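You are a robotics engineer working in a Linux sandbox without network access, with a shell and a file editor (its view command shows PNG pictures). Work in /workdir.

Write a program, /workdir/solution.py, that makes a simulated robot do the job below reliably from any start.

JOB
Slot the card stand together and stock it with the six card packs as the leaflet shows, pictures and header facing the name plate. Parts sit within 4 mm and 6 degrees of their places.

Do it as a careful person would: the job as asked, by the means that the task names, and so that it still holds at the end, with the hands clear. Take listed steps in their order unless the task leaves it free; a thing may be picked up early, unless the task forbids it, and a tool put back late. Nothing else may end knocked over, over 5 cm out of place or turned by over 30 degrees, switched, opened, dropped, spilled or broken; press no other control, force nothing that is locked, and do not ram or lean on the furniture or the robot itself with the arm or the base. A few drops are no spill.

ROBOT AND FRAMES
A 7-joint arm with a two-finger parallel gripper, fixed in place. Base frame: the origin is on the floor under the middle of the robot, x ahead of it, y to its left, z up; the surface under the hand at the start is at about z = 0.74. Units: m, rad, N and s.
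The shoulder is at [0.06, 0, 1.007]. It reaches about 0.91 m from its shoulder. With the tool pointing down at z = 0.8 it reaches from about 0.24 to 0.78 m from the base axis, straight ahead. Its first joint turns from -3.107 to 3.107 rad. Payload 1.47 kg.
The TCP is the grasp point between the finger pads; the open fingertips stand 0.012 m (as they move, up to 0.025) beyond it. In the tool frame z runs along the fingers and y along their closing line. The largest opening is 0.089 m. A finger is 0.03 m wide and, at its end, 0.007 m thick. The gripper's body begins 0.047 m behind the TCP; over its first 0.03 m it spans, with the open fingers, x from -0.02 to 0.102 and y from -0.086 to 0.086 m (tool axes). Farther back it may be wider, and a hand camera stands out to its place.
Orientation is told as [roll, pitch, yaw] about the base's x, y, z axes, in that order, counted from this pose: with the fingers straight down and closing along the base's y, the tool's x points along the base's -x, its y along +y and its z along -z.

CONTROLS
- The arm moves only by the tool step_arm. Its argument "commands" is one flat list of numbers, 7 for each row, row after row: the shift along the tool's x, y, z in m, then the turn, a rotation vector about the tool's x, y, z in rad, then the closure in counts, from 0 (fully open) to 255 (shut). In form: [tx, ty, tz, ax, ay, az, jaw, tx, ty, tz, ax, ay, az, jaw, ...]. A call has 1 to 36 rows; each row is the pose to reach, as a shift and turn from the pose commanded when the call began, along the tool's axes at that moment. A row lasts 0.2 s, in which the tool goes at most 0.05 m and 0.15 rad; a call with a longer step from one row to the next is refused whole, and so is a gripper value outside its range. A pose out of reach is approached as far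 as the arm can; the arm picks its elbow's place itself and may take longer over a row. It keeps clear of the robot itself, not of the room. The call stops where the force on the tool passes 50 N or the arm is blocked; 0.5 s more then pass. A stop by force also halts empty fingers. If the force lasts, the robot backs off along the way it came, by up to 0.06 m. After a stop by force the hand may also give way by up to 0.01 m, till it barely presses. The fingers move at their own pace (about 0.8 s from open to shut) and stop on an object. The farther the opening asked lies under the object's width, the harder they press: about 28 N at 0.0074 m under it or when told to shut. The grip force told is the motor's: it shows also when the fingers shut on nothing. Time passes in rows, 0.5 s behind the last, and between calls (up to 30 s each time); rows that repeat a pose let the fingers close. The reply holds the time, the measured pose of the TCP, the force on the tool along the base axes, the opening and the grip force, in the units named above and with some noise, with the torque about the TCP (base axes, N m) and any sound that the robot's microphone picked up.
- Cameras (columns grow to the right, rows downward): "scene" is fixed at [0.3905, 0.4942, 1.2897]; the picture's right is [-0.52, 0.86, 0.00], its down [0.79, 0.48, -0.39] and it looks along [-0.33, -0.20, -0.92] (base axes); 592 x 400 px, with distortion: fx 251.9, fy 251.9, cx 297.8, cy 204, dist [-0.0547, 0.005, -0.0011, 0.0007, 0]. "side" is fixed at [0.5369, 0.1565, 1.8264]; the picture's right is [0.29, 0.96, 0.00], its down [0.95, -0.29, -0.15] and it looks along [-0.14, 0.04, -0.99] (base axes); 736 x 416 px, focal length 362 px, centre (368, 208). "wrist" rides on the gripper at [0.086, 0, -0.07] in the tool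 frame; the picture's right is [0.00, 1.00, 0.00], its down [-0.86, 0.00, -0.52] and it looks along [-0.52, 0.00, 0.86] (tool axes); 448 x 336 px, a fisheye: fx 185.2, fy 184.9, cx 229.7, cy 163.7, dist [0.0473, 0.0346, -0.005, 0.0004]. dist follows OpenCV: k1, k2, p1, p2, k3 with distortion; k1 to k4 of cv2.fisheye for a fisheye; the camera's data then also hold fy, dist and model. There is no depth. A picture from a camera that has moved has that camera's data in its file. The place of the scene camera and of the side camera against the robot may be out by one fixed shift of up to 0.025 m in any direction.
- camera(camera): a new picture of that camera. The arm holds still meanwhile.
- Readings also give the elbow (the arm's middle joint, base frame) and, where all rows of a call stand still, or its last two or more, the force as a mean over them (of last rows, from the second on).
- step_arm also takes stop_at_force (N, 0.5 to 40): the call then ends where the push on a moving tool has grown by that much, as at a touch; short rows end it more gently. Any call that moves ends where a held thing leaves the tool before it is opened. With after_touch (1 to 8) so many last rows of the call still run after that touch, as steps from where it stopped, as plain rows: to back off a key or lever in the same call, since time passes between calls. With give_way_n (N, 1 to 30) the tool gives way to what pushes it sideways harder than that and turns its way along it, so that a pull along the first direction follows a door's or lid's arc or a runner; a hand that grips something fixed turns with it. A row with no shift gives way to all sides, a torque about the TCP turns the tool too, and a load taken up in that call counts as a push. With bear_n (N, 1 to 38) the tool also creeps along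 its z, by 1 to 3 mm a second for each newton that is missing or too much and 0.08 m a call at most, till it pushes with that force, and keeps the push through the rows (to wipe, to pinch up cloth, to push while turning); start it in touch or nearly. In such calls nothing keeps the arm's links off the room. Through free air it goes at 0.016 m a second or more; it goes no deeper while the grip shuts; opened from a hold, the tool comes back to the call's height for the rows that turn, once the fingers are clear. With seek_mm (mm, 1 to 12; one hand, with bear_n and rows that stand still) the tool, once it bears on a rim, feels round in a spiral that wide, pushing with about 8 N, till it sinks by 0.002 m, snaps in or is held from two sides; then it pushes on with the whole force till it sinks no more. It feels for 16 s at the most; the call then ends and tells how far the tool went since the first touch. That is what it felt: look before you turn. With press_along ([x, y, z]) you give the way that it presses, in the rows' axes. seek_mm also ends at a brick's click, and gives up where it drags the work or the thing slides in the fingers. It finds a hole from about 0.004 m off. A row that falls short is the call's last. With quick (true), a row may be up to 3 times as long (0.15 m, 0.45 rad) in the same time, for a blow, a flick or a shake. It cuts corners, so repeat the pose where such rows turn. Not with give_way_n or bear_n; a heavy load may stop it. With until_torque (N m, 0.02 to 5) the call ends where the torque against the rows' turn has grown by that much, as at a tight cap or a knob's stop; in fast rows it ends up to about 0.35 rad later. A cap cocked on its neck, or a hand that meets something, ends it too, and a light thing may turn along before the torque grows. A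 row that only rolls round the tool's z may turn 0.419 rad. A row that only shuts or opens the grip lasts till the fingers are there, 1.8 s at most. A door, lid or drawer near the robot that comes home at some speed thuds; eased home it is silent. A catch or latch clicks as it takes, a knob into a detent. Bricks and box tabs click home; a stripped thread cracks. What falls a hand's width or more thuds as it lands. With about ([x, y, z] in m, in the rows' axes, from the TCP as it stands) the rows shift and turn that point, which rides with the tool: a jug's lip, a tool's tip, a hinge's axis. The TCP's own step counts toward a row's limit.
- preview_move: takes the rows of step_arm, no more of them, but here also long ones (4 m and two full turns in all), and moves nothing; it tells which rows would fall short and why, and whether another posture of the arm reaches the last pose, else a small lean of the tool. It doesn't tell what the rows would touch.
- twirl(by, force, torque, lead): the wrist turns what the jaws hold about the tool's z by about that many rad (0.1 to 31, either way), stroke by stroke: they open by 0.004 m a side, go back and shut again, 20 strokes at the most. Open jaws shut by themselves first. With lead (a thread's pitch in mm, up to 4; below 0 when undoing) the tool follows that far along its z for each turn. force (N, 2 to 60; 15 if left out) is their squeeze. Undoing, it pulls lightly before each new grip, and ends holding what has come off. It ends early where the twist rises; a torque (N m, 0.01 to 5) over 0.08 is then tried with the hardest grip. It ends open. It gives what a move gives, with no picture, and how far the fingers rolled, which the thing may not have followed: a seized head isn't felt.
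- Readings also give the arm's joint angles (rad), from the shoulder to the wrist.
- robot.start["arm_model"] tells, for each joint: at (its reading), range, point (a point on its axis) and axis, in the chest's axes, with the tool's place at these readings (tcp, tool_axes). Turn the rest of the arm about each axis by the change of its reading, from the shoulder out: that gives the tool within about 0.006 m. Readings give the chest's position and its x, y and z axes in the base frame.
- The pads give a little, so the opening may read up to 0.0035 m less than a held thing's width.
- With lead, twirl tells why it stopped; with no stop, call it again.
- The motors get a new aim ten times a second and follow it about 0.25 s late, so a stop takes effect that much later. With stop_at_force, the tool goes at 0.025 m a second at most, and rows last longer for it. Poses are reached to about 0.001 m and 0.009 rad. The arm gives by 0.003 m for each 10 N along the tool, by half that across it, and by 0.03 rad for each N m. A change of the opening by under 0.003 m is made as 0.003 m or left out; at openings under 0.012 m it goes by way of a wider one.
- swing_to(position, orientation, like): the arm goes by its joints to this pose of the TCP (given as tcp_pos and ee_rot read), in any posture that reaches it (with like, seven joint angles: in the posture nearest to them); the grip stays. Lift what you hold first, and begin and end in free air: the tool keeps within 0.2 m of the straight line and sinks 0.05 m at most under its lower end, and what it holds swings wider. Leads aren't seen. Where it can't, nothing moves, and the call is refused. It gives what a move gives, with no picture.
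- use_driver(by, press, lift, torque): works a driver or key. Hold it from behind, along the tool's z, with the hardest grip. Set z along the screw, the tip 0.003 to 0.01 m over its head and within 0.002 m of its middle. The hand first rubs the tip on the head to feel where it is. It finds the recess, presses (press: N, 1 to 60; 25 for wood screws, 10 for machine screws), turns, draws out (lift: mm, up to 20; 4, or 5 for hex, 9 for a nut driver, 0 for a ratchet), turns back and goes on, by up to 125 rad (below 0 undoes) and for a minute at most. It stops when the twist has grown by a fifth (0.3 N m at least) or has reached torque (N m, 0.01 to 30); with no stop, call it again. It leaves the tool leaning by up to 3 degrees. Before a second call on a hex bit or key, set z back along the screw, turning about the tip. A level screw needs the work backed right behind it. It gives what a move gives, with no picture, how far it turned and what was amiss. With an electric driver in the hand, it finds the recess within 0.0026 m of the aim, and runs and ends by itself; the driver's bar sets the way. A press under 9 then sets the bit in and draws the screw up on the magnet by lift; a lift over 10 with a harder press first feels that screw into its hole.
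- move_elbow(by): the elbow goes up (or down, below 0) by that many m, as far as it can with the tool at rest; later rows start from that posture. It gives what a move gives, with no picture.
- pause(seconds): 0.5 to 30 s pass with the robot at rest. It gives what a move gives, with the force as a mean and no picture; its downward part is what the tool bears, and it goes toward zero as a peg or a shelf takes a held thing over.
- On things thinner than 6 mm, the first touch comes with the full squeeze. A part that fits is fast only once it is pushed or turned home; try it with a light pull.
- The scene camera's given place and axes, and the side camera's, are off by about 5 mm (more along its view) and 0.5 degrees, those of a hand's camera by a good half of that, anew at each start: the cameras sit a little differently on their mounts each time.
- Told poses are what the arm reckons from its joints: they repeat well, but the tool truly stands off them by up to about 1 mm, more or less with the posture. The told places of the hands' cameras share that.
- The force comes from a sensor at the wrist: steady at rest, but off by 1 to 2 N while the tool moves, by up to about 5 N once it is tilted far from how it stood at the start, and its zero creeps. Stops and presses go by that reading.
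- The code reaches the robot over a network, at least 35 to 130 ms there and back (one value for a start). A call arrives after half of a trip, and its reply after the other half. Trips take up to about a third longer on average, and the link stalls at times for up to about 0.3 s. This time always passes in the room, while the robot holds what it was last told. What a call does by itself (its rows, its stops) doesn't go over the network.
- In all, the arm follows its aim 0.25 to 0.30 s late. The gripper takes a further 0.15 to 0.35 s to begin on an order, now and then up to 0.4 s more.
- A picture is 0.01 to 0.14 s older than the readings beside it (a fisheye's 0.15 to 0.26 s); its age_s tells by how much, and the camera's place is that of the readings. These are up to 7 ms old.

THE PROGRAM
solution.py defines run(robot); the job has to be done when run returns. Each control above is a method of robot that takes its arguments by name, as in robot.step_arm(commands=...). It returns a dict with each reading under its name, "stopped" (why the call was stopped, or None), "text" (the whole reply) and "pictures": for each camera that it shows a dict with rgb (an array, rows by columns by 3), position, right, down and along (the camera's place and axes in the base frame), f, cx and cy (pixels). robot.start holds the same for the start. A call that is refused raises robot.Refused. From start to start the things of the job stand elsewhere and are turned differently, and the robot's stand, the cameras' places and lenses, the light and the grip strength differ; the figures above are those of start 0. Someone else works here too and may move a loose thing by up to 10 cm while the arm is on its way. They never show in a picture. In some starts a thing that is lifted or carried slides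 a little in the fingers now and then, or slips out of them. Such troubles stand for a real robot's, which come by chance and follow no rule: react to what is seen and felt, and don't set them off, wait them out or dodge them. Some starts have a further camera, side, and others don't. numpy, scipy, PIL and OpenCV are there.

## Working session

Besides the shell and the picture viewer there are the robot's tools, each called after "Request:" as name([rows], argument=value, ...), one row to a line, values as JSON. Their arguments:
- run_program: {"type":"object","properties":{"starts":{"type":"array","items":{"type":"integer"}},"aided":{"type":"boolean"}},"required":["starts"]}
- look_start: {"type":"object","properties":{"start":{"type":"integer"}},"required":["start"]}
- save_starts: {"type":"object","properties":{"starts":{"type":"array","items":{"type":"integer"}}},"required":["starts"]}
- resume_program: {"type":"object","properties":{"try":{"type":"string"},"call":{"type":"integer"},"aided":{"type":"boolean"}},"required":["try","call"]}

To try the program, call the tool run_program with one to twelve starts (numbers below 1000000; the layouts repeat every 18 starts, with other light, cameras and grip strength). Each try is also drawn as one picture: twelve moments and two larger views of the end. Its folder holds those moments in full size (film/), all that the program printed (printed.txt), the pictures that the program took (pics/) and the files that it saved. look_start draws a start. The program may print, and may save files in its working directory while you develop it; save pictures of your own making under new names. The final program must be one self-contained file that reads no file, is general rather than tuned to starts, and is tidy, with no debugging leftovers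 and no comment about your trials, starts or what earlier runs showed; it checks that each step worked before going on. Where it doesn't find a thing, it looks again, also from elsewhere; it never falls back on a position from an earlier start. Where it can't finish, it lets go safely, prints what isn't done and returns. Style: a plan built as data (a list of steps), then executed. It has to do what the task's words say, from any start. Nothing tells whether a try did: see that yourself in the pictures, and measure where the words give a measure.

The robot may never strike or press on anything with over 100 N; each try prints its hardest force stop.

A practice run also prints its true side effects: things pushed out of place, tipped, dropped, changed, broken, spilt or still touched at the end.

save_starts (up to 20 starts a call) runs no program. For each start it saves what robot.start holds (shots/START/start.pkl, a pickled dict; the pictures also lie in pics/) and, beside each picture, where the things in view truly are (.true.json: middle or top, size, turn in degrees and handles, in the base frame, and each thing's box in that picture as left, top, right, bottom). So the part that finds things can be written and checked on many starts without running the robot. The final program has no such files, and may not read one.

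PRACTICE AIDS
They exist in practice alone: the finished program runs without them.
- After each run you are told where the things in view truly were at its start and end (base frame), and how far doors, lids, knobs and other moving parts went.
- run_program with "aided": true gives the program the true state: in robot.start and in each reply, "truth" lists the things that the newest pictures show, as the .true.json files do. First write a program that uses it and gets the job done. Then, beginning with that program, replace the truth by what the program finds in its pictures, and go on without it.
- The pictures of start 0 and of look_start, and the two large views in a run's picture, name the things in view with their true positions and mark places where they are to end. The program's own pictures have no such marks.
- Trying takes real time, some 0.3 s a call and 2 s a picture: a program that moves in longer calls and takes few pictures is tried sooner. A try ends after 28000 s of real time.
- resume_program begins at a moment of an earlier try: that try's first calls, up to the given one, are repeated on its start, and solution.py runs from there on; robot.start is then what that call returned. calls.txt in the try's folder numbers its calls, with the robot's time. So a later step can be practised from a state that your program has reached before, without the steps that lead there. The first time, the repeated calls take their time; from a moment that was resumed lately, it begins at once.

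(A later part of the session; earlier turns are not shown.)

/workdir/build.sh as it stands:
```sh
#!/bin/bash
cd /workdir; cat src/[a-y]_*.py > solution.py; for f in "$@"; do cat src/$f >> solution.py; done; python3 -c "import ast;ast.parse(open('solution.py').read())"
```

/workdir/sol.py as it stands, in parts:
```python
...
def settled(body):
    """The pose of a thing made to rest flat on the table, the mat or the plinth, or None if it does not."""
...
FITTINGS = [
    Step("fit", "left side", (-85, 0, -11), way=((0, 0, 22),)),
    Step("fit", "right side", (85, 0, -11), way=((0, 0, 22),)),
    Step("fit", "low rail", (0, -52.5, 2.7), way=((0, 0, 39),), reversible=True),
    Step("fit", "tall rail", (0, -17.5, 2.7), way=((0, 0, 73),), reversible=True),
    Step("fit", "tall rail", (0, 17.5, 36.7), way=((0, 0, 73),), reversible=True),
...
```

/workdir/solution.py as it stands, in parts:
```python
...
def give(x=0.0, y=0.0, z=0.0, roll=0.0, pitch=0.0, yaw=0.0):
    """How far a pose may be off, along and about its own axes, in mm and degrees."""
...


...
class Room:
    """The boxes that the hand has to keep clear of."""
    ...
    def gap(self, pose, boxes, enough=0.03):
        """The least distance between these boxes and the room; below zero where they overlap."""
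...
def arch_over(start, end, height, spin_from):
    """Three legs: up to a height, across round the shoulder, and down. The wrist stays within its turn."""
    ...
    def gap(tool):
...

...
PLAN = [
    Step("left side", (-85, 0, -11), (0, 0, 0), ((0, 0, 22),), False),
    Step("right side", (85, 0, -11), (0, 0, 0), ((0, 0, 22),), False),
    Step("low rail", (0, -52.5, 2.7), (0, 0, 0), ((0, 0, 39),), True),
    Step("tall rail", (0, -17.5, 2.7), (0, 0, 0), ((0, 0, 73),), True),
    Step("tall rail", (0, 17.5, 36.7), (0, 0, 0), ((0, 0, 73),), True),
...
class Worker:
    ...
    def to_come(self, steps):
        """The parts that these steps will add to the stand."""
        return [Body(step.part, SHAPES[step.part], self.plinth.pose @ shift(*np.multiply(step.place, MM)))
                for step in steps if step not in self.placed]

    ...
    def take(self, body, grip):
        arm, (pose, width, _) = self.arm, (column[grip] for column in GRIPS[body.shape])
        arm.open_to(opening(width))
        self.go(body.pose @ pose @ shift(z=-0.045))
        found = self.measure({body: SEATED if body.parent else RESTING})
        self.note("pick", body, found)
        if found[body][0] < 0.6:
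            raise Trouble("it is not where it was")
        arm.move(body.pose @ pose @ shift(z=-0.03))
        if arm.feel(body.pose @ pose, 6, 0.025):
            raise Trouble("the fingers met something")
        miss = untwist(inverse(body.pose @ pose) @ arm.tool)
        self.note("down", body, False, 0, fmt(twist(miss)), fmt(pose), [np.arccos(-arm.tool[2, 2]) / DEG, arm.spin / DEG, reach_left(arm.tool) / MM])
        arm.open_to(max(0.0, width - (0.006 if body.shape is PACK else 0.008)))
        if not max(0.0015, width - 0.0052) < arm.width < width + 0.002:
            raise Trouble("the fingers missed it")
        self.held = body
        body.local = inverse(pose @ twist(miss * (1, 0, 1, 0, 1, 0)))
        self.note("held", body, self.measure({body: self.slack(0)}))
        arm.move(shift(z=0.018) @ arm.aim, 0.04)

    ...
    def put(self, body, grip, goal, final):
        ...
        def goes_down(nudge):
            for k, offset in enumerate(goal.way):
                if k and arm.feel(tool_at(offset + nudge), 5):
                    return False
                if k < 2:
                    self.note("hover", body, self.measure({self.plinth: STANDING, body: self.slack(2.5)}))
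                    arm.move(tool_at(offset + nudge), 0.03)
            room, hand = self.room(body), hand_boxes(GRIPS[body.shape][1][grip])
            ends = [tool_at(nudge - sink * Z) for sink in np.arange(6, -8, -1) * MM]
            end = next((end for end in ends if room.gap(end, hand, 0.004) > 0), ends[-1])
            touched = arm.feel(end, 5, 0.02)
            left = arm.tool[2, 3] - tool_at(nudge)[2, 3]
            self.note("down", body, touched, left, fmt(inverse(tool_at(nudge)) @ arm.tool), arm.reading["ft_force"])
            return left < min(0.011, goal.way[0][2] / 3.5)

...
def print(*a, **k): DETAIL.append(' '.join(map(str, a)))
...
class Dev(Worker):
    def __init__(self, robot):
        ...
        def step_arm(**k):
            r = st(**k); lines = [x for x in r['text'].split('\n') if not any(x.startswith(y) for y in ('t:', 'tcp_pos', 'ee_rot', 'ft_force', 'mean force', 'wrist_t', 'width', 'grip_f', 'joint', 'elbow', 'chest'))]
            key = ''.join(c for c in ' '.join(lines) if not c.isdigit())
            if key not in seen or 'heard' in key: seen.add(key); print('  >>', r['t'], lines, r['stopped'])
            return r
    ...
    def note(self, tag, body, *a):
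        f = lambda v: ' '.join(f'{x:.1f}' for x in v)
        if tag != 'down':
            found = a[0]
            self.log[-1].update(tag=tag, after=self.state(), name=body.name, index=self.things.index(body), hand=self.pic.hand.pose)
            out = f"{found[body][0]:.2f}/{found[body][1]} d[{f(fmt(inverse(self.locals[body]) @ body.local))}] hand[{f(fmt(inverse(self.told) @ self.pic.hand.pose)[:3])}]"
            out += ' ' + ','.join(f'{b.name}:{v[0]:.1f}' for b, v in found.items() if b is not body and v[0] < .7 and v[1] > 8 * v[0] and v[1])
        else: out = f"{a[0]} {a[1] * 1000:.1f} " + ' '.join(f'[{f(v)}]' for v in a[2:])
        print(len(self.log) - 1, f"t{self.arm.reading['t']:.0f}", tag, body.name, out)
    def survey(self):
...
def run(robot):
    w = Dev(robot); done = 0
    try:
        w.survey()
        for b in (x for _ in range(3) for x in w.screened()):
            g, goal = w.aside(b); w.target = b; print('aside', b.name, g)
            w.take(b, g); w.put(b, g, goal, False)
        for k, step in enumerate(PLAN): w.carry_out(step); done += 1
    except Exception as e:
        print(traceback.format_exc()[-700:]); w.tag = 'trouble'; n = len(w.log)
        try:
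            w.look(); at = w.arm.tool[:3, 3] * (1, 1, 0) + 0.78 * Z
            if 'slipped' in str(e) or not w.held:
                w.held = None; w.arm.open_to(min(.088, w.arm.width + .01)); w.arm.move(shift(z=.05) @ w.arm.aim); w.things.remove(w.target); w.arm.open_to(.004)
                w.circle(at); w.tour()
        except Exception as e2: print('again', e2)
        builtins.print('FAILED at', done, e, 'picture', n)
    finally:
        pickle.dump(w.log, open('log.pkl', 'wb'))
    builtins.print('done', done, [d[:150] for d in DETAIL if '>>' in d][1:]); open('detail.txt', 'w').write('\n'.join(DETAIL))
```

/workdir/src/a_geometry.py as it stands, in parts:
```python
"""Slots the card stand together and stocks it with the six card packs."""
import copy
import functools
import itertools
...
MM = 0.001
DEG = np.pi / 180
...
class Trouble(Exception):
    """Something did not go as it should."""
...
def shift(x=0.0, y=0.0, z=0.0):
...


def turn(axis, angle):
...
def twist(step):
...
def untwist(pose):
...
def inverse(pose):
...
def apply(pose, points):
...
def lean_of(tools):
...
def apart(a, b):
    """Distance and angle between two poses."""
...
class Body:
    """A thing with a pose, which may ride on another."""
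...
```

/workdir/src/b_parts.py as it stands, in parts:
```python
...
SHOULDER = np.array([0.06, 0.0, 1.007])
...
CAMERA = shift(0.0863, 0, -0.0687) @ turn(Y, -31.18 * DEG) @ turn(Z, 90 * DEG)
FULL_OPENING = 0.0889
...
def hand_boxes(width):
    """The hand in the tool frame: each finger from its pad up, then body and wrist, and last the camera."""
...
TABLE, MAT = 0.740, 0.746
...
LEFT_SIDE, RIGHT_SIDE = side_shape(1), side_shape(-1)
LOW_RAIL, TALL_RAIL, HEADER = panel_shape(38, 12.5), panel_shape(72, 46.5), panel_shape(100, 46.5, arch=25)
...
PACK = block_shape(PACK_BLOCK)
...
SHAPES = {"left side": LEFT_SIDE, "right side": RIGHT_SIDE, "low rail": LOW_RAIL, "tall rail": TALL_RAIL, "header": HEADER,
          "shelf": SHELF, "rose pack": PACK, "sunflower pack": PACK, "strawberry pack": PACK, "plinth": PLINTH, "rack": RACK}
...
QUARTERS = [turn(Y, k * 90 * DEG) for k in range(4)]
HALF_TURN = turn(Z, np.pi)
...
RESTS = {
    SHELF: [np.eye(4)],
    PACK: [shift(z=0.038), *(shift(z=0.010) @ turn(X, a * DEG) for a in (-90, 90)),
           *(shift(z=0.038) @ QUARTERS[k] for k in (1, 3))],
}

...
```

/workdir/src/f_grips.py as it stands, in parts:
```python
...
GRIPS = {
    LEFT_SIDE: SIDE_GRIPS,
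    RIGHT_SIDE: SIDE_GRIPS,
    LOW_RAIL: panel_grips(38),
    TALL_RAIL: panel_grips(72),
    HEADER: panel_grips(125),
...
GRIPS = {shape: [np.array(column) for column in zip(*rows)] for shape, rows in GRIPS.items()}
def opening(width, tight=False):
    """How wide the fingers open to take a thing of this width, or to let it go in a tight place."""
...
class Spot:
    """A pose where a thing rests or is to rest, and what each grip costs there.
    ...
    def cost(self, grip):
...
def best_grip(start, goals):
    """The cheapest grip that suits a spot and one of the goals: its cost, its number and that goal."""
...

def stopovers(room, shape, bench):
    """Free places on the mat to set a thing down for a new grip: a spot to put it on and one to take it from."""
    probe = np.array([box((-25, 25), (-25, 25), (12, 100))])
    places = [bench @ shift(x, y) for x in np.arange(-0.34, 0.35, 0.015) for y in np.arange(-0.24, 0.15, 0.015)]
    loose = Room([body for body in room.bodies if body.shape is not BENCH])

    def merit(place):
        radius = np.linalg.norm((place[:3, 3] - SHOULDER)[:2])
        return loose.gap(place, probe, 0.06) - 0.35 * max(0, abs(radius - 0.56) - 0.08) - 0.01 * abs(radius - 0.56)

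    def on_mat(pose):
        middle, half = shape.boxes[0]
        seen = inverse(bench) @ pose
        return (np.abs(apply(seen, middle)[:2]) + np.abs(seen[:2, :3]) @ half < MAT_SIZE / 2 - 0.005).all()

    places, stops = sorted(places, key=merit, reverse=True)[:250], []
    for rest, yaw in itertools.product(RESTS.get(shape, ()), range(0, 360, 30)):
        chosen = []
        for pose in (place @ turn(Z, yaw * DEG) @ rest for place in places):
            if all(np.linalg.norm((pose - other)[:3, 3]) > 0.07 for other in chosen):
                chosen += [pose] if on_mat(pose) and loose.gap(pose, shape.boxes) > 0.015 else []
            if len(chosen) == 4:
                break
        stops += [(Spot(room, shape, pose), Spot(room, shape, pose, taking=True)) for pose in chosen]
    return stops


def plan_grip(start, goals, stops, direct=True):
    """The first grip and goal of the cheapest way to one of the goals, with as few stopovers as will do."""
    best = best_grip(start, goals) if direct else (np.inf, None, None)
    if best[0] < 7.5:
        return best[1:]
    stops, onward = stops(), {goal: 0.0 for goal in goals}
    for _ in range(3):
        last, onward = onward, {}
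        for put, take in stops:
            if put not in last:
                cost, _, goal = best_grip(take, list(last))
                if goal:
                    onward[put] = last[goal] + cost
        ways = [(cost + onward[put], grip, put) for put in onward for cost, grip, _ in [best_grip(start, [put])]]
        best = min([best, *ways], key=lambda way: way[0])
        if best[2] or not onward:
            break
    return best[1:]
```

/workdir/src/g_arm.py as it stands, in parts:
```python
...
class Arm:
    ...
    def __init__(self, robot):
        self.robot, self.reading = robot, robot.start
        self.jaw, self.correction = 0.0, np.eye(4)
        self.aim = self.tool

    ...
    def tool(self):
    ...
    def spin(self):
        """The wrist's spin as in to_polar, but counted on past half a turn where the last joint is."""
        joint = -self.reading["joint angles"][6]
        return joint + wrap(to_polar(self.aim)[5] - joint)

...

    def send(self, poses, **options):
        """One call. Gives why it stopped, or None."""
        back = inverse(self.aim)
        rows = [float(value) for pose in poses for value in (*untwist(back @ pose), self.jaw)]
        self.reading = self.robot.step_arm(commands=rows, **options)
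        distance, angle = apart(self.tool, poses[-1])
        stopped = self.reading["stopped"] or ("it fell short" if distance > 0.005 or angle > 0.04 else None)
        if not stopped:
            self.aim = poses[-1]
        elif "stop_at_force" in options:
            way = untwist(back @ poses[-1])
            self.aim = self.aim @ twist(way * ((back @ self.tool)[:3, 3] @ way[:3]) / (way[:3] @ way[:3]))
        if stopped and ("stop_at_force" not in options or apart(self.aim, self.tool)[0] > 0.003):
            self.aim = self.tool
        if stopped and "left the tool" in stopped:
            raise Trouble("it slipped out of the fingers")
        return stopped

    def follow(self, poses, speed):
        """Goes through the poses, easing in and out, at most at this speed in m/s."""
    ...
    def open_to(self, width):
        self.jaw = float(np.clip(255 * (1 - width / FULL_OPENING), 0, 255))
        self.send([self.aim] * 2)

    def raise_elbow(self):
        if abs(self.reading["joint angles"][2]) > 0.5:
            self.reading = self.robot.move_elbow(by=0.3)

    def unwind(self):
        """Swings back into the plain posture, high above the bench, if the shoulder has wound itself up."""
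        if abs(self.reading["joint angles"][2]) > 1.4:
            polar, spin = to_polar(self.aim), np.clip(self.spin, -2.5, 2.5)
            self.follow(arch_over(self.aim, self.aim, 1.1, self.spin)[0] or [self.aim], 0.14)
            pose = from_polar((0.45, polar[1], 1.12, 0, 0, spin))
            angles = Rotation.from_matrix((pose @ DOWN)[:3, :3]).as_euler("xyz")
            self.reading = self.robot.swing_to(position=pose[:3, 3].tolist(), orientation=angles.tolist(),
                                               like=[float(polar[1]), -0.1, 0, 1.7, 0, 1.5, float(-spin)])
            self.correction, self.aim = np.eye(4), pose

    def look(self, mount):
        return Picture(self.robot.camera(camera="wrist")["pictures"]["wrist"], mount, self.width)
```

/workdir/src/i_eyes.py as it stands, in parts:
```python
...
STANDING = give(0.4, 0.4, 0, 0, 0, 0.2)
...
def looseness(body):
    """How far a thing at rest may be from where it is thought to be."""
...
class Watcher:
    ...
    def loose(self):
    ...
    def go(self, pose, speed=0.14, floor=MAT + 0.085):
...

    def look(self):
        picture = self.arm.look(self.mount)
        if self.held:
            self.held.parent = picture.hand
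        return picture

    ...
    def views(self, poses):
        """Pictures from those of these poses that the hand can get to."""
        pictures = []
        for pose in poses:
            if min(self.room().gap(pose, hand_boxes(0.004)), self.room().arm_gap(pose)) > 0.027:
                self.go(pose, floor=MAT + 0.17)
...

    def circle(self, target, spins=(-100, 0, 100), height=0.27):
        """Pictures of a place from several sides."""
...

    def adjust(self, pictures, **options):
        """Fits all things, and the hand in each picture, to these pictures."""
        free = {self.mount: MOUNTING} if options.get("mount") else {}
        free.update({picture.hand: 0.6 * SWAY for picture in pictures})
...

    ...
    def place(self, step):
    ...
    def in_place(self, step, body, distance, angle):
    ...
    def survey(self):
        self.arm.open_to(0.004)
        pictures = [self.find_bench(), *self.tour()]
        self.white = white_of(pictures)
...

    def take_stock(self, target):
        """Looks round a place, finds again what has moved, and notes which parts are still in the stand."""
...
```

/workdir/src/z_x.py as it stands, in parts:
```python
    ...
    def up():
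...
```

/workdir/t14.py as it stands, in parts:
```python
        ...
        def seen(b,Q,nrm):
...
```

```bash
cd /workdir && cat > src/j_worker.py <<'E'


# ---------------------------------------------------------------- handling the parts

RELEASED = give(1.2, 1.2, 2, 1, 1, 0.8)
NUDGES = ((0, 0), (0, 0), (0.9, 0), (-0.9, 0), (0, 1), (0, -1), (0.9, 1), (-0.9, -1), (0.9, -1), (-0.9, 1))
TOLERANCE = 3.2 * MM, 5 * DEG


def share(found):
    hits, count = found
    return hits / (count + 2)


class Worker(Watcher):
    """Carries out the steps of the plan."""

    def __init__(self, robot):
        super().__init__(robot)
        self.grip = self.origin = self.focus = None
        self.redone = []

    # ------------------------------------------------------------ what to do next

    def to_come(self, steps):
        """The parts that these steps will add to the stand."""
        return [Body(step.part, SHAPES[step.part], self.place(step)) for step in steps if step not in self.placed]

    def goals(self, step, room):
        stand, shape = self.plinth.pose, SHAPES[step.part]
        way = [stand[:3, :3] @ offset * MM for offset in step.way]
        aim = self.place(step) @ shift(*np.multiply(step.aim, MM))
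        back = stand[:3, 1] * (4 if shape in RESTS else 1)
        return [Spot(room, shape, aim @ flip, way, back=back) for flip in (np.eye(4), HALF_TURN)[:1 + step.reversible]]

    def start(self, body, *without):
        return Spot(self.room(body, *without), body.shape, body.pose, taking=True)

    def stops(self, room, shape):
        return mat_stops(room, shape, self.bench.pose) if shape in RESTS else rack_stops(room, shape, self.rack)

    def in_the_way(self, steps):
        """The loose parts that lie where these steps are to put theirs."""
        parts = self.to_come(steps)
        return [body for body in self.loose() if parts and Room(parts).gap(body.pose, body.shape.boxes) < 0.005]

    def aside(self, body):
        """The move by which a part is best set aside for later, or None."""
        step = next(step for step in FITTINGS if step.part == body.name and step not in self.placed)
        start = self.start(body)
        later = Room(start.room.bodies + self.to_come(FITTINGS[:FITTINGS.index(step)]))
        grip, goal = plan_grip(start, self.goals(step, later), lambda: self.stops(later, body.shape), direct=False)
        if goal is None and not self.placed and body.shape in RESTS:
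            tops = [self.plinth.pose @ turn(Z, yaw * DEG) @ RESTS[body.shape][0] for yaw in range(0, 360, 15)]
            grip, goal = best_grip(start, [Spot(start.room, body.shape, top) for top in tops])[1:]
        return goal and (body, grip, goal, None)

    def moves(self, step):
        """The moves that would bring a step nearer, best first: a part, a grip, where to put it, and the step if that does it."""
        yield from (self.aside(body) for body in self.in_the_way([step]) if body.name != step.part)
        options = []
        for body in self.things:
            if body.name == step.part and body not in self.placed.values():
                start = self.start(body)
                goals, distance = self.goals(step, start.room), np.linalg.norm(body.pose[:3, 3] - SHOULDER)
                urgent = body in self.in_the_way(FITTINGS) or body.parent is None and settled(body) is None
                options.append((min(best_grip(start, goals)[0], 20) + distance - 30 * urgent, body, start, goals))
        options.sort(key=lambda option: option[0])
        for _, body, start, goals in options:
            face_down = body.shape is PACK and body.pose[2, 1] > 0.7
            grip, goal = plan_grip(start, goals, lambda: self.stops(start.room, body.shape), direct=not face_down)
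            yield goal and (body, grip, goal, step if goal in goals else None)
        for (_, body, _, _), other in itertools.product(options, self.loose()):
            if other is not body and apart(body.pose, other.pose)[0] < 0.2:
                freed = self.start(body, other)
                if plan_grip(freed, self.goals(step, freed.room), lambda: self.stops(freed.room, body.shape))[1]:
                    yield self.aside(other)

    # ------------------------------------------------------------ one move

    def take(self, body, grip):
        """Picks a part up. Leaves it, and gives False, if it turns out to stand another way round."""
        arm, (pose, width, _) = self.arm, (column[grip] for column in GRIPS[body.shape])
        self.focus = body.pose[:3, 3]
        self.spread(opening(width))
        self.go(body.pose @ pose @ shift(z=-0.045))
        picture, found = self.measure({body: looseness(body)})
        if share(found[body]) < 0.6:
            self.lose(body)
            raise Trouble(f"the {body.name} is not where it was")
        self.heed(found)
        if self.read([picture], body):
            return False
        arm.move(body.pose @ pose @ shift(z=-0.03))
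        if arm.feel(body.pose @ pose, 6):
            raise Trouble("the fingers met something")
        miss = untwist(inverse(body.pose @ pose) @ arm.tool)
        arm.open_to(max(0.0, width - (0.006 if body.shape is PACK else 0.008)))
        if not max(0.0015, width - 0.0052) < arm.width < width + 0.002:
            raise Trouble(f"the fingers missed the {body.name}")
        self.held, self.grip, self.origin, arm.holding = body, grip, body.pose, arm.width
        body.local, body.parent = inverse(pose @ twist(miss * (1, 0, 1, 0, 1, 0))), picture.hand
        self.measure({body: self.slack(0, 0.4)})
        arm.move(shift(z=0.018) @ arm.aim, 0.04)
        return True

    def heed(self, found):
        """Stops the work if a loose part no longer shows where it was."""
        for body in self.loose():
            hits, count = found[body]
            if hits + 6 < 0.4 * count:
                self.focus = body.pose[:3, 3]
                raise Trouble(f"a {body.name} has moved")

    def slack(self, slide, swing):
        """How far the held part may be off in the fingers, when it may have slid down by so many mm and swung by so many degrees."""
        axes = self.held.local[:3, :3]
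        closing, down = np.abs(axes[1]), np.abs((self.arm.tool[2, :3] * (1, 0, 1)) @ axes)
        return give(*(0.8 - 0.3 * closing + slide * down + (swing - 0.4) * (1 - closing)), *(0.4 + (swing - 0.4) * closing))

    def measure_load(self):
        for slide, swing, enough in ((2.5, 0.4, 0.8), (4, 4, 0.55)):
            if share(self.measure({self.plinth: STANDING, self.held: self.slack(slide, swing)})[1][self.held]) > enough:
                return
        raise Trouble(f"the {self.held.name} has shifted in the fingers")

    def put(self, goal, step=None):
        """Sets the held part down: in the stand if a step is given, else on a stopover."""
        arm, body, anchor = self.arm, self.held, self.plinth if step else self.bench
        seat, width = inverse(anchor.pose) @ goal.pose, GRIPS[body.shape][1][self.grip]

        def tool_at(offset):
            return shift(*offset) @ anchor.pose @ seat @ inverse(body.local)

        def goes_down(nudge):
            for k, offset in enumerate(goal.way):
                if k and arm.feel(tool_at(offset + nudge), 5):
                    return False
                if k < 2:
                    self.measure_load()
                    arm.move(tool_at(offset + nudge), 0.03)
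            room, ends = self.room(body), [tool_at(nudge - sink * Z) for sink in np.arange(6, -8, -1) * MM]
            arm.feel(next((end for end in ends if room.gap(end, hand_boxes(width), 0.004) > 0), ends[-1]), 5, 0.02)
            return arm.tool[2, 3] - tool_at(nudge)[2, 3] < min(0.011, goal.way[0][2] / 3.5)

        self.go(tool_at(goal.way[0]), 0.1)
        self.focus = goal.pose[:3, 3]
        for nudge in NUDGES:
            if goes_down(anchor.pose[:3, :2] @ nudge * MM):
                break
            arm.move(shift(z=tool_at(goal.way[0])[2, 3] - arm.aim[2, 3]) @ arm.aim, 0.04)
        else:
            raise Trouble(f"the {body.name} does not go in")
        arm.open_to(opening(width, True))
        self.held = None
        body.put(anchor.pose @ seat, self.plinth if step else None)
        if step:
            self.placed[step] = body
        arm.move(arm.aim @ shift(z=-0.045), 0.05)
        picture, found = self.measure({self.plinth: STANDING, body: RELEASED if step else looseness(body)})
        if share(found[body]) < 0.5 or step and not self.in_place(step, body, *TOLERANCE):
            self.review(self.take_stock(self.focus), [step])
        elif self.read([picture], body):
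            self.review([], [step])

    def shift_part(self, body, grip, goal, step):
        if self.take(body, grip):
            self.put(goal, step)

    def review(self, pictures, steps):
        """Takes those of these steps as not done whose part sits badly and can be taken out again."""
        for step, body in [(step, self.placed[step]) for step in steps if step in self.placed]:
            self.read(pictures, body)
            on_top = body.shape is PACK or not any(later in self.placed for later in FITTINGS[FITTINGS.index(step) + 1:])
            if not self.in_place(step, body, *TOLERANCE) and on_top and self.redone.count(step) < 2:
                start = self.start(body)
                if best_grip(start, [start])[2]:
                    self.redone.append(step)
                    body.put(self.placed.pop(step).pose)

    # ------------------------------------------------------------ the steps

    def gather(self):
        """Fetches the loose parts that will be hard to get at once the stand is up."""
        def effort(body, bodies):
            spot = Spot(Room(bodies), body.shape, body.pose, taking=True)
            return best_grip(spot, [spot])[0] / 2

        for _ in range(8):
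            fixed = [body for body in self.things if body not in self.loose()]
            screened = [body for body in self.loose()
                        if effort(body, fixed + self.to_come(FITTINGS)) > max(effort(body, fixed) + 1.5, 5)]
            move = next(filter(None, map(self.aside, self.in_the_way(FITTINGS) + screened)), None)
            if move is None:
                return
            self.shift_part(*move)

    def fit(self, step):
        """Brings a part to its place, by way of stopovers if need be, after any earlier one that has come out."""
        for _ in range(12):
            due = next((due for due in FITTINGS[:FITTINGS.index(step) + 1] if due not in self.placed), None)
            if due is None:
                return
            move = next(filter(None, self.moves(due)), None)
            if move is None:
                raise Trouble(f"no {due.part} can be taken")
            self.shift_part(*move)
        raise Trouble(f"the {step.part} does not get to its place")

    def inspect(self):
        """Looks the finished stand over, and mends what can be mended."""
        self.review(self.take_stock(apply(self.plinth.pose, 0.07 * Z)), FITTINGS)
        self.fit(FITTINGS[-1])

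    # ------------------------------------------------------------ when something goes wrong

    def free_hand(self):
        """Puts what is held back or on a stopover, failing that straight down, and lifts the hand clear."""
        arm = self.arm
        with contextlib.suppress(Trouble):
            if arm.holding:
                arm.feel(shift(z=0.03) @ arm.aim, 10)
                room, shape = self.room(self.held), self.held.shape
                spots = [Spot(room, shape, self.origin), *(put for put, _ in self.stops(room, shape))]
                self.put(min(spots, key=lambda spot: spot.cost(self.grip) + (spot is not spots[0])))
        with contextlib.suppress(Trouble):
            if arm.holding:
                arm.feel(shift(z=TABLE - arm.aim[2, 3]) @ arm.aim, 5)
        if self.held:
            body, self.held = self.held, None
            body.put(arm.tool @ body.local)
            self.focus = np.r_[body.pose[:2, 3], MAT + 0.03]
            body.put(self.origin)
            self.lose(body)
        if self.grip is not None or arm.jaw:
            arm.open_to(arm.width + 0.012)
        arm.feel(shift(z=0.05) @ arm.aim, 10)

    def attempt(self, step):
        """Carries a step out, taking stock and trying again after each trouble. Gives the last trouble, or None."""
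        action, last = getattr(self, step.action), None
        for _ in range(6):
            try:
                if last:
                    self.free_hand()
                if last and step.action != "survey":
                    self.take_stock(self.plinth.pose[:3, 3] if self.focus is None else self.focus)
                return action(step) if step.part else action()
            except Trouble as trouble:
                last = trouble
        return last

    def withdraw(self):
        with contextlib.suppress(Trouble):
            self.free_hand()
        with contextlib.suppress(Trouble):
            self.arm.follow([self.arm.aim, *arch_over(self.arm.aim, self.arm.aim, 1.05, self.arm.spin)[0]], 0.1)


def run(robot):
    worker = Worker(robot)
    for step in PLAN:
        trouble = worker.attempt(step)
        if trouble:
            print(f"Stopped at: {step.action} {step.part}".strip() + f", because {trouble}.")
            break
    worker.withdraw()
    undone = [step.part for step in FITTINGS
              if step not in worker.placed or not worker.in_place(step, worker.placed[step], 4 * MM, 6 * DEG)]
    print("Not in place: " + ", ".join(undone) if undone else "The stand is built and stocked.")
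E
python3 - <<'E'
s=open('/workdir/src/a_geometry.py').read()
s=s.replace("import copy\n","import contextlib\nimport copy\n")
open('/workdir/src/a_geometry.py','w').write(s)

s=open('/workdir/src/i_eyes.py').read()
s=s.replace('''    def look(self):''','''    def spread(self, width):
        """Sets the opening, after lifting the hand as far as that needs."""
        room, arm = self.room(), self.arm
        lifts = [shift(z=height) @ arm.aim for height in np.arange(0, 0.1, 0.01)]
        clear = next((pose for pose in lifts if room.gap(pose, hand_boxes(width)) > 0.003), lifts[0])
        if clear is not lifts[0]:
            arm.move(clear)
        arm.open_to(width)

    def look(self):''')
s=s.replace('''        self.arm.open_to(0.004)
        pictures = self.circle(target)''','''        self.spread(0.004)
        pictures = self.circle(target)''')
s=s.replace("def adjust(self, pictures, **options):","def adjust(self, pictures, mount=False):").replace('if options.get("mount") else','if mount else')
open('/workdir/src/i_eyes.py','w').write(s)

s=open('/workdir/src/g_arm.py').read()
s=s.replace("self.jaw, self.correction = 0.0, np.eye(4)","self.jaw, self.holding, self.correction = 0.0, None, np.eye(4)")
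s=s.replace('''    def send(self''','''    def call(self, control, **arguments):
        try:
            return getattr(self.robot, control)(**arguments)
        except self.robot.Refused as refusal:
            raise Trouble(f"the robot refused: {refusal}") from refusal

    def send(self''')
s=s.replace("self.robot.step_arm(commands=rows, **options)",'self.call("step_arm", commands=rows, **options)')
s=s.replace("self.robot.move_elbow(by=0.3)",'self.call("move_elbow", by=0.3)')
s=s.replace('''self.robot.swing_to(position=pose[:3, 3].tolist(), orientation=angles.tolist(),
                                               like=''','''self.call("swing_to", position=pose[:3, 3].tolist(), orientation=angles.tolist(),
                                     like=''')
s=s.replace('self.robot.camera(camera="wrist")','self.call("camera", camera="wrist")')
s=s.replace('''        if stopped and "left the tool" in stopped:
            raise Trouble("it slipped out of the fingers")''','''        if self.holding and ("left the tool" in (stopped or "") or self.width < max(self.holding - 0.002, self.holding / 2)):
            self.holding = None
            raise Trouble("the part slipped out of the fingers")''')
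s=s.replace('''        self.jaw = float(np.clip(255 * (1 - width / FULL_OPENING), 0, 255))''','''        self.jaw, self.holding = float(np.clip(255 * (1 - width / FULL_OPENING), 0, 255)), None''')
open('/workdir/src/g_arm.py','w').write(s)

s=open('/workdir/src/f_grips.py').read()
s=s.replace("def stopovers(room, shape, bench):","def mat_stops(room, shape, bench):").replace("RESTS.get(shape, ()), range(0, 360, 30)","RESTS[shape], range(0, 360, 30)")
s=s.replace('''def plan_grip(''','''def rack_stops(room, shape, rack):
    """The same for a panel, in the free slots of the rack: upright, or on its end."""
    others = Room([body for body in room.bodies if body is not rack])
    poses = [rack.pose @ shift(*slot[:3, 3]) @ flip @ stance
             for _, slot in RACK_SLOTS for flip in (np.eye(4), HALF_TURN) for stance in STANCES[shape]]
    return [(Spot(room, shape, pose, (0.022 * Z,)), Spot(room, shape, pose, taking=True))
            for pose in poses if others.gap(pose, shape.boxes) > 0.005]


def plan_grip(''')
open('/workdir/src/f_grips.py','w').write(s)

s=open('/workdir/src/b_parts.py').read()
s=s.replace('''    PACK: [shift(z=0.038), *(shift(z=0.010) @ turn(X, a * DEG) for a in (-90, 90)),
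           *(shift(z=0.038) @ QUARTERS[k] for k in (1, 3))],
}''','''    PACK: [shift(z=0.038), shift(z=0.010) @ turn(X, -90 * DEG), *(shift(z=0.038) @ QUARTERS[k] for k in (1, 3))],
}

# How a panel can stand in a slot of the rack.
STANCES = {shape: [np.eye(4), *(shift(z=0.098) @ QUARTERS[k] @ shift(z=-height / 2) for k in (1, 3))]
           for shape, height in ((LOW_RAIL, 0.038), (TALL_RAIL, 0.072), (HEADER, 0.1))}
STANCES.update({shape: [turn(Z, -90 * DEG), turn(Z, -90 * DEG) @ shift(z=0.065) @ turn(X, -90 * DEG) @ shift(z=-0.072)]
                for shape in (LEFT_SIDE, RIGHT_SIDE)})''')
open('/workdir/src/b_parts.py','w').write(s)
E
cat > src/z_dev.py <<'E'


import pickle, traceback, builtins, sys, time
DETAIL = []; EVENTS = []
def note(*a): DETAIL.append(' '.join(map(str, a)))
def event(*a): note('**', *a); EVENTS.append(' '.join(map(str, a)))
np.set_printoptions(suppress=True, precision=2, linewidth=200)
def fmt(T): v = untwist(T); return np.r_[v[:3]/MM, v[3:]/DEG].round(1)
f1 = lambda v: ' '.join(f'{x:.1f}' for x in v)
NAMES = {v: k for k, v in list(globals().items()) if isinstance(v, Shape)}
_find = find
def find(sights, family, things, hints=()):
    t = time.process_time(); r = _find(sights, family, things, hints); b = family[0]; C = sorted(b.found, key=lambda c: -c[0])[:3]
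    note('  find', b.name, r, len(sights), ' '.join(f'{c[0]:.2f},{c[1]:.2f}#{c[2]}' for c in C), f'n{len(b.found)} {time.process_time() - t:.0f}s', fmt(b.pose)); return r
Base = Worker
class Worker(Base):
    def __init__(self, robot):
        super().__init__(robot); self.log = []; globals()['W'] = self
        cam = robot.camera
        def camera(**k):
            r = cam(**k); self.raw = r; self.calls += 1; return r
        robot.camera = camera; self.calls = 0
        st = robot.step_arm; seen = set()
        def step_arm(**k):
            r = st(**k); self.calls += 1; lines = [x for x in r['text'].split('\n') if not any(x.startswith(y) for y in ('t:', 'tcp_pos', 'ee_rot', 'ft_force', 'mean force', 'wrist_t', 'width', 'grip_f', 'joint', 'elbow', 'chest'))]
            key = ''.join(c for c in ' '.join(lines) if not c.isdigit())
            if key not in seen or 'heard' in key: seen.add(key); note('  >>', r['t'], lines, r['stopped'])
            return r
        robot.step_arm = step_arm
        feel = self.arm.feel
        def feel2(pose, *a):
            r = feel(pose, *a); note('  feel', r, f1(fmt(inverse(pose) @ self.arm.tool)), '|', f1(self.arm.reading['ft_force'])); return r
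        self.arm.feel = feel2
    def state(self):
        return [dict(name=b.name, shape=NAMES[b.shape], pose=b.pose, held=b is self.held, placed=b in self.placed.values(), parent=b.parent and b.parent.name) for b in self.things]
    def look(self):
        p = super().look(); self.pic = p; self.told = p.hand.pose; self.locals = {b: b.local for b in self.things}
        f = sys._getframe(1); names = []
        while f: names.append(f.f_code.co_name); f = f.f_back
        tag = next(n for n in names if n in ('survey', 'take_stock', 'measure_load', 'take', 'put'))
        self.log.append(dict(tag=tag, pic=self.raw['pictures']['wrist'], width=p.width, q=self.arm.reading['joint angles'], t=self.arm.reading['t'], truth=self.raw.get('truth'), before=self.state(), mount=self.mount.local, white=self.white)); p.entry = self.log[-1]
        return p
    def measure(self, free):
        picture, found = super().measure(free); body = list(free)[-1]; l = self.log[-1]
        l.update(after=self.state(), name=body.name, index=self.things.index(body), hand=picture.hand.pose)
        out = f"{share(found[body]):.2f}/{found[body][1]:.0f} d[{f1(fmt(inverse(self.locals[body]) @ body.local))}] hand[{f1(fmt(inverse(self.told) @ picture.hand.pose)[:3])}]"
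        out += ' ' + ','.join(f'{b.name}:{v[0]:.0f}/{v[1]:.0f}' for b, v in found.items() if b is not body and v[0] + 4 < .7 * v[1])
        note(len(self.log) - 1, f"t{self.arm.reading['t']:.0f}", l['tag'], body.name, out)
        return picture, found
    def adjust(self, pictures, mount=False):
        found = super().adjust(pictures, mount)
        for p in pictures: p.entry.update(hand=p.hand.pose, mount=self.mount.local, after=self.state())
        note('adjust', len(pictures), f'#{len(self.log)}', f1(fmt(inverse(CAMERA) @ self.mount.local)), ' '.join(f'{b.name[:4]}:{v[0] / max(v[1], 1):.2f}' for b, v in found.items())); return found
    def lose(self, body): event('lose', body.name); super().lose(body)
    def read(self, pictures, body):
        r = super().read(pictures, body)
        if r: (event if self.log[-1]['tag'] != 'survey' else note)('read turned', body.name)
        return r
    def shift_part(self, body, grip, goal, step):
        T = body.pose @ GRIPS[body.shape][0][grip]
        (note if step else event)('move', body.name, 'final' if step else 'aside', f'w{GRIPS[body.shape][1][grip] * 1000:.0f} lean {lean_of(T) / DEG:.0f}>{lean_of(goal.tools[grip]) / DEG:.0f}')
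        super().shift_part(body, grip, goal, step)
    def review(self, pictures, steps):
        n = len(self.redone); super().review(pictures, steps)
        if len(steps) == 1 or len(self.redone) > n: event('review', steps[0] and steps[0].part, 'redo', [s.part for s in self.redone[n:]])
    def free_hand(self):
        e = sys._getframe(1).f_locals.get('last')
        if e: event(f"t{self.arm.reading['t']:.0f} #{len(self.log)} TROUBLE", e, self.held and self.held.name, f'z{self.arm.tool[2, 3]:.3f}'); note(''.join(traceback.format_tb(e.__traceback__)[-4:])[-600:])
        super().free_hand()
_run = run
def run(robot):
    try: _run(robot)
    except Exception: print(traceback.format_exc()[-900:])
    finally:
        err = [np.abs(fmt(inverse(W.place(s)) @ b.pose)[:3]).max() for s, b in W.placed.items()]
        for s, b in W.placed.items(): note('final', s.part, fmt(inverse(W.place(s)) @ b.pose))
        print('; '.join(EVENTS)[:1500], '| worst', max(err or [0]))
        pickle.dump(W.log, open('log.pkl', 'wb')); open('detail.txt', 'w').write('\n'.join(DETAIL))
E
./build.sh z_dev.py; python3 -c "import solution"; wc -l solution.py
```

```text
1755 solution.py
```

Request:
run_program(starts=[10,7], aided=true)

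```text
start 10: the program ran to its end; ended at 485 s after 237 calls; force stops 0; side effects: none; picture: runs/018_start10/film.png
truly, at the start (base frame, m): stand plinth middle [0.437, 0.243, 0.755], turned -129.0 degrees; stepped side middle [0.324, 0.421, 0.824], turned -134.0 degrees; stepped side middle [0.367, 0.465, 0.824], turned -134.0 degrees; low rail middle [0.229, 0.323, 0.771], turned -44.0 degrees; tall rail middle [0.26, 0.355, 0.788], turned -44.0 degrees; tall rail middle [0.292, 0.387, 0.788], turned -44.0 degrees; header panel middle [0.403, 0.502, 0.814], turned -44.0 degrees; divided shelf middle [0.727, 0.118, 0.772], turned -44.0 degrees; strawberry card pack middle [0.598, 0.054, 0.784], turned -74.0 degrees; strawberry card pack middle [0.699, -0.126, 0.783], turned 102.0 degrees; divided shelf middle [0.869, 0.179, 0.772], turned 75.0 degrees; sunflower card pack middle [0.737, 0.026, 0.784], turned -55.0 degrees; sunflower card pack middle [0.531, -0.017, 0.784], turned -27.0 degrees; divided shelf middle [0.59, 0.335, 0.772], turned -44.0 degrees; rose card pack middle [0.635, 0.109, 0.784], turned -41.0 degrees; rose card pack middle [0.714, -0.042, 0.784], turned 102.0 degrees
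truly, at the end (base frame, m): stand plinth middle [0.438, 0.243, 0.755], turned -129.0 degrees; stepped side middle [0.489, 0.305, 0.825], turned -130.0 degrees; stepped side middle [0.386, 0.181, 0.825], turned -130.0 degrees; low rail middle [0.397, 0.277, 0.786], turned 50.0 degrees; tall rail middle [0.424, 0.254, 0.803], turned -130.0 degrees; tall rail middle [0.451, 0.231, 0.837], turned -130.0 degrees; header panel middle [0.478, 0.209, 0.897], turned -130.0 degrees; divided shelf middle [0.465, 0.22, 0.864], turned -130.0 degrees; strawberry card pack middle [0.598, 0.054, 0.784], turned -74.0 degrees; strawberry card pack middle [0.699, -0.126, 0.783], turned 102.0 degrees; divided shelf middle [0.884, 0.232, 0.772], turned 75.0 degrees; sunflower card pack middle [0.737, 0.026, 0.784], turned -55.0 degrees; sunflower card pack middle [0.531, -0.017, 0.784], turned -27.0 degrees; divided shelf middle [0.438, 0.242, 0.83], turned 50.0 degrees; rose card pack middle [0.635, 0.109, 0.784], turned -41.0 degrees; rose card pack middle [0.714, -0.042, 0.784], turned 102.0 degrees
Stopped at: fit shelf, because no shelf can be taken.
Not in place: shelf, rose pack, rose pack, sunflower pack, sunflower pack, strawberry pack, strawberry pack
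review right side redo ['right side']; t361 #54 TROUBLE the fingers missed the shelf None z0.814; t378 #57 TROUBLE no shelf can be taken None z0.961; t401 #60 TROUBLE no shelf can be taken None z0.962; t424 #63 TROUBLE no shelf can be taken None z0.961; t448 #66 TROUBLE no shelf can be taken None z0.961 | worst 2.2

start 7: the program ran to its end; ended at 801 s after 307 calls; force stops 0; side effects: none; picture: runs/018_start7/film.png
truly, at the start (base frame, m): stand plinth middle [0.486, 0.253, 0.755], turned -41.0 degrees; stepped side middle [0.39, 0.484, 0.824], turned -137.0 degrees; stepped side middle [0.435, 0.527, 0.824], turned -137.0 degrees; low rail middle [0.291, 0.39, 0.771], turned -47.0 degrees; tall rail middle [0.323, 0.421, 0.788], turned -47.0 degrees; tall rail middle [0.356, 0.452, 0.788], turned -47.0 degrees; header panel middle [0.472, 0.562, 0.814], turned -47.0 degrees; divided shelf middle [0.78, 0.165, 0.772], turned -47.0 degrees; strawberry card pack middle [0.863, 0.063, 0.784], turned 7.0 degrees; strawberry card pack middle [0.634, 0.015, 0.784], turned -52.0 degrees; divided shelf middle [0.91, 0.187, 0.772], turned -93.0 degrees; sunflower card pack middle [0.696, 0.067, 0.784], turned 43.0 degrees; sunflower card pack middle [0.676, 0.145, 0.784], turned -143.0 degrees; divided shelf middle [0.604, 0.38, 0.772], turned 91.0 degrees; rose card pack middle [0.685, -0.096, 0.784], turned 124.0 degrees; rose card pack middle [0.741, -0.053, 0.784], turned 55.0 degrees
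truly, at the end (base frame, m): stand plinth middle [0.486, 0.253, 0.755], turned -41.0 degrees; stepped side middle [0.426, 0.307, 0.825], turned -41.0 degrees; stepped side middle [0.547, 0.2, 0.825], turned -41.0 degrees; low rail middle [0.452, 0.214, 0.786], turned 139.0 degrees; tall rail middle [0.475, 0.24, 0.803], turned -41.0 degrees; tall rail middle [0.498, 0.267, 0.837], turned -41.0 degrees; header panel middle [0.521, 0.293, 0.897], turned -42.0 degrees; divided shelf middle [0.509, 0.28, 0.864], turned -42.0 degrees; strawberry card pack middle [0.863, 0.063, 0.784], turned 7.0 degrees; strawberry card pack middle [0.634, 0.015, 0.784], turned -52.0 degrees; divided shelf middle [0.463, 0.228, 0.796], turned 139.0 degrees; sunflower card pack middle [0.696, 0.067, 0.784], turned 43.0 degrees; sunflower card pack middle [0.676, 0.145, 0.784], turned -143.0 degrees; divided shelf middle [0.487, 0.254, 0.83], turned 138.0 degrees; rose card pack middle [0.685, -0.096, 0.784], turned 124.0 degrees; rose card pack middle [0.741, -0.053, 0.784], turned 55.0 degrees
Stopped at: fit rose pack, because the fingers missed the rose pack.
Not in place: rose pack, rose pack, sunflower pack, sunflower pack, strawberry pack, strawberry pack
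move shelf aside w4 lean 45>45; read turned rose pack; move rose pack aside w76 lean 29>30; read turned rose pack; move rose pack aside w76 lean 65>25; t494 #57 TROUBLE the fingers missed the rose pack None z0.769; move rose pack aside w76 lean 65>25; read turned rose pack; read turned rose pack; move rose pack aside w76 lean 29>30; t576 #63 TROUBLE the fingers missed the rose pack None z0.778; move rose pack aside w76 lean 28>30; t631 #67 TROUBLE the fingers missed the rose pack None z0.775; move rose pack aside w76 lean 26>30; t682 #71 TROUBLE the fingers missed the rose pack None z0.777; move rose pack aside w76 lean 27>30; t732 #75 TROUBLE the fingers missed the rose pack None z0.777; move rose pack aside w76 lean 27>30; read turned rose pack | worst 1.5
```

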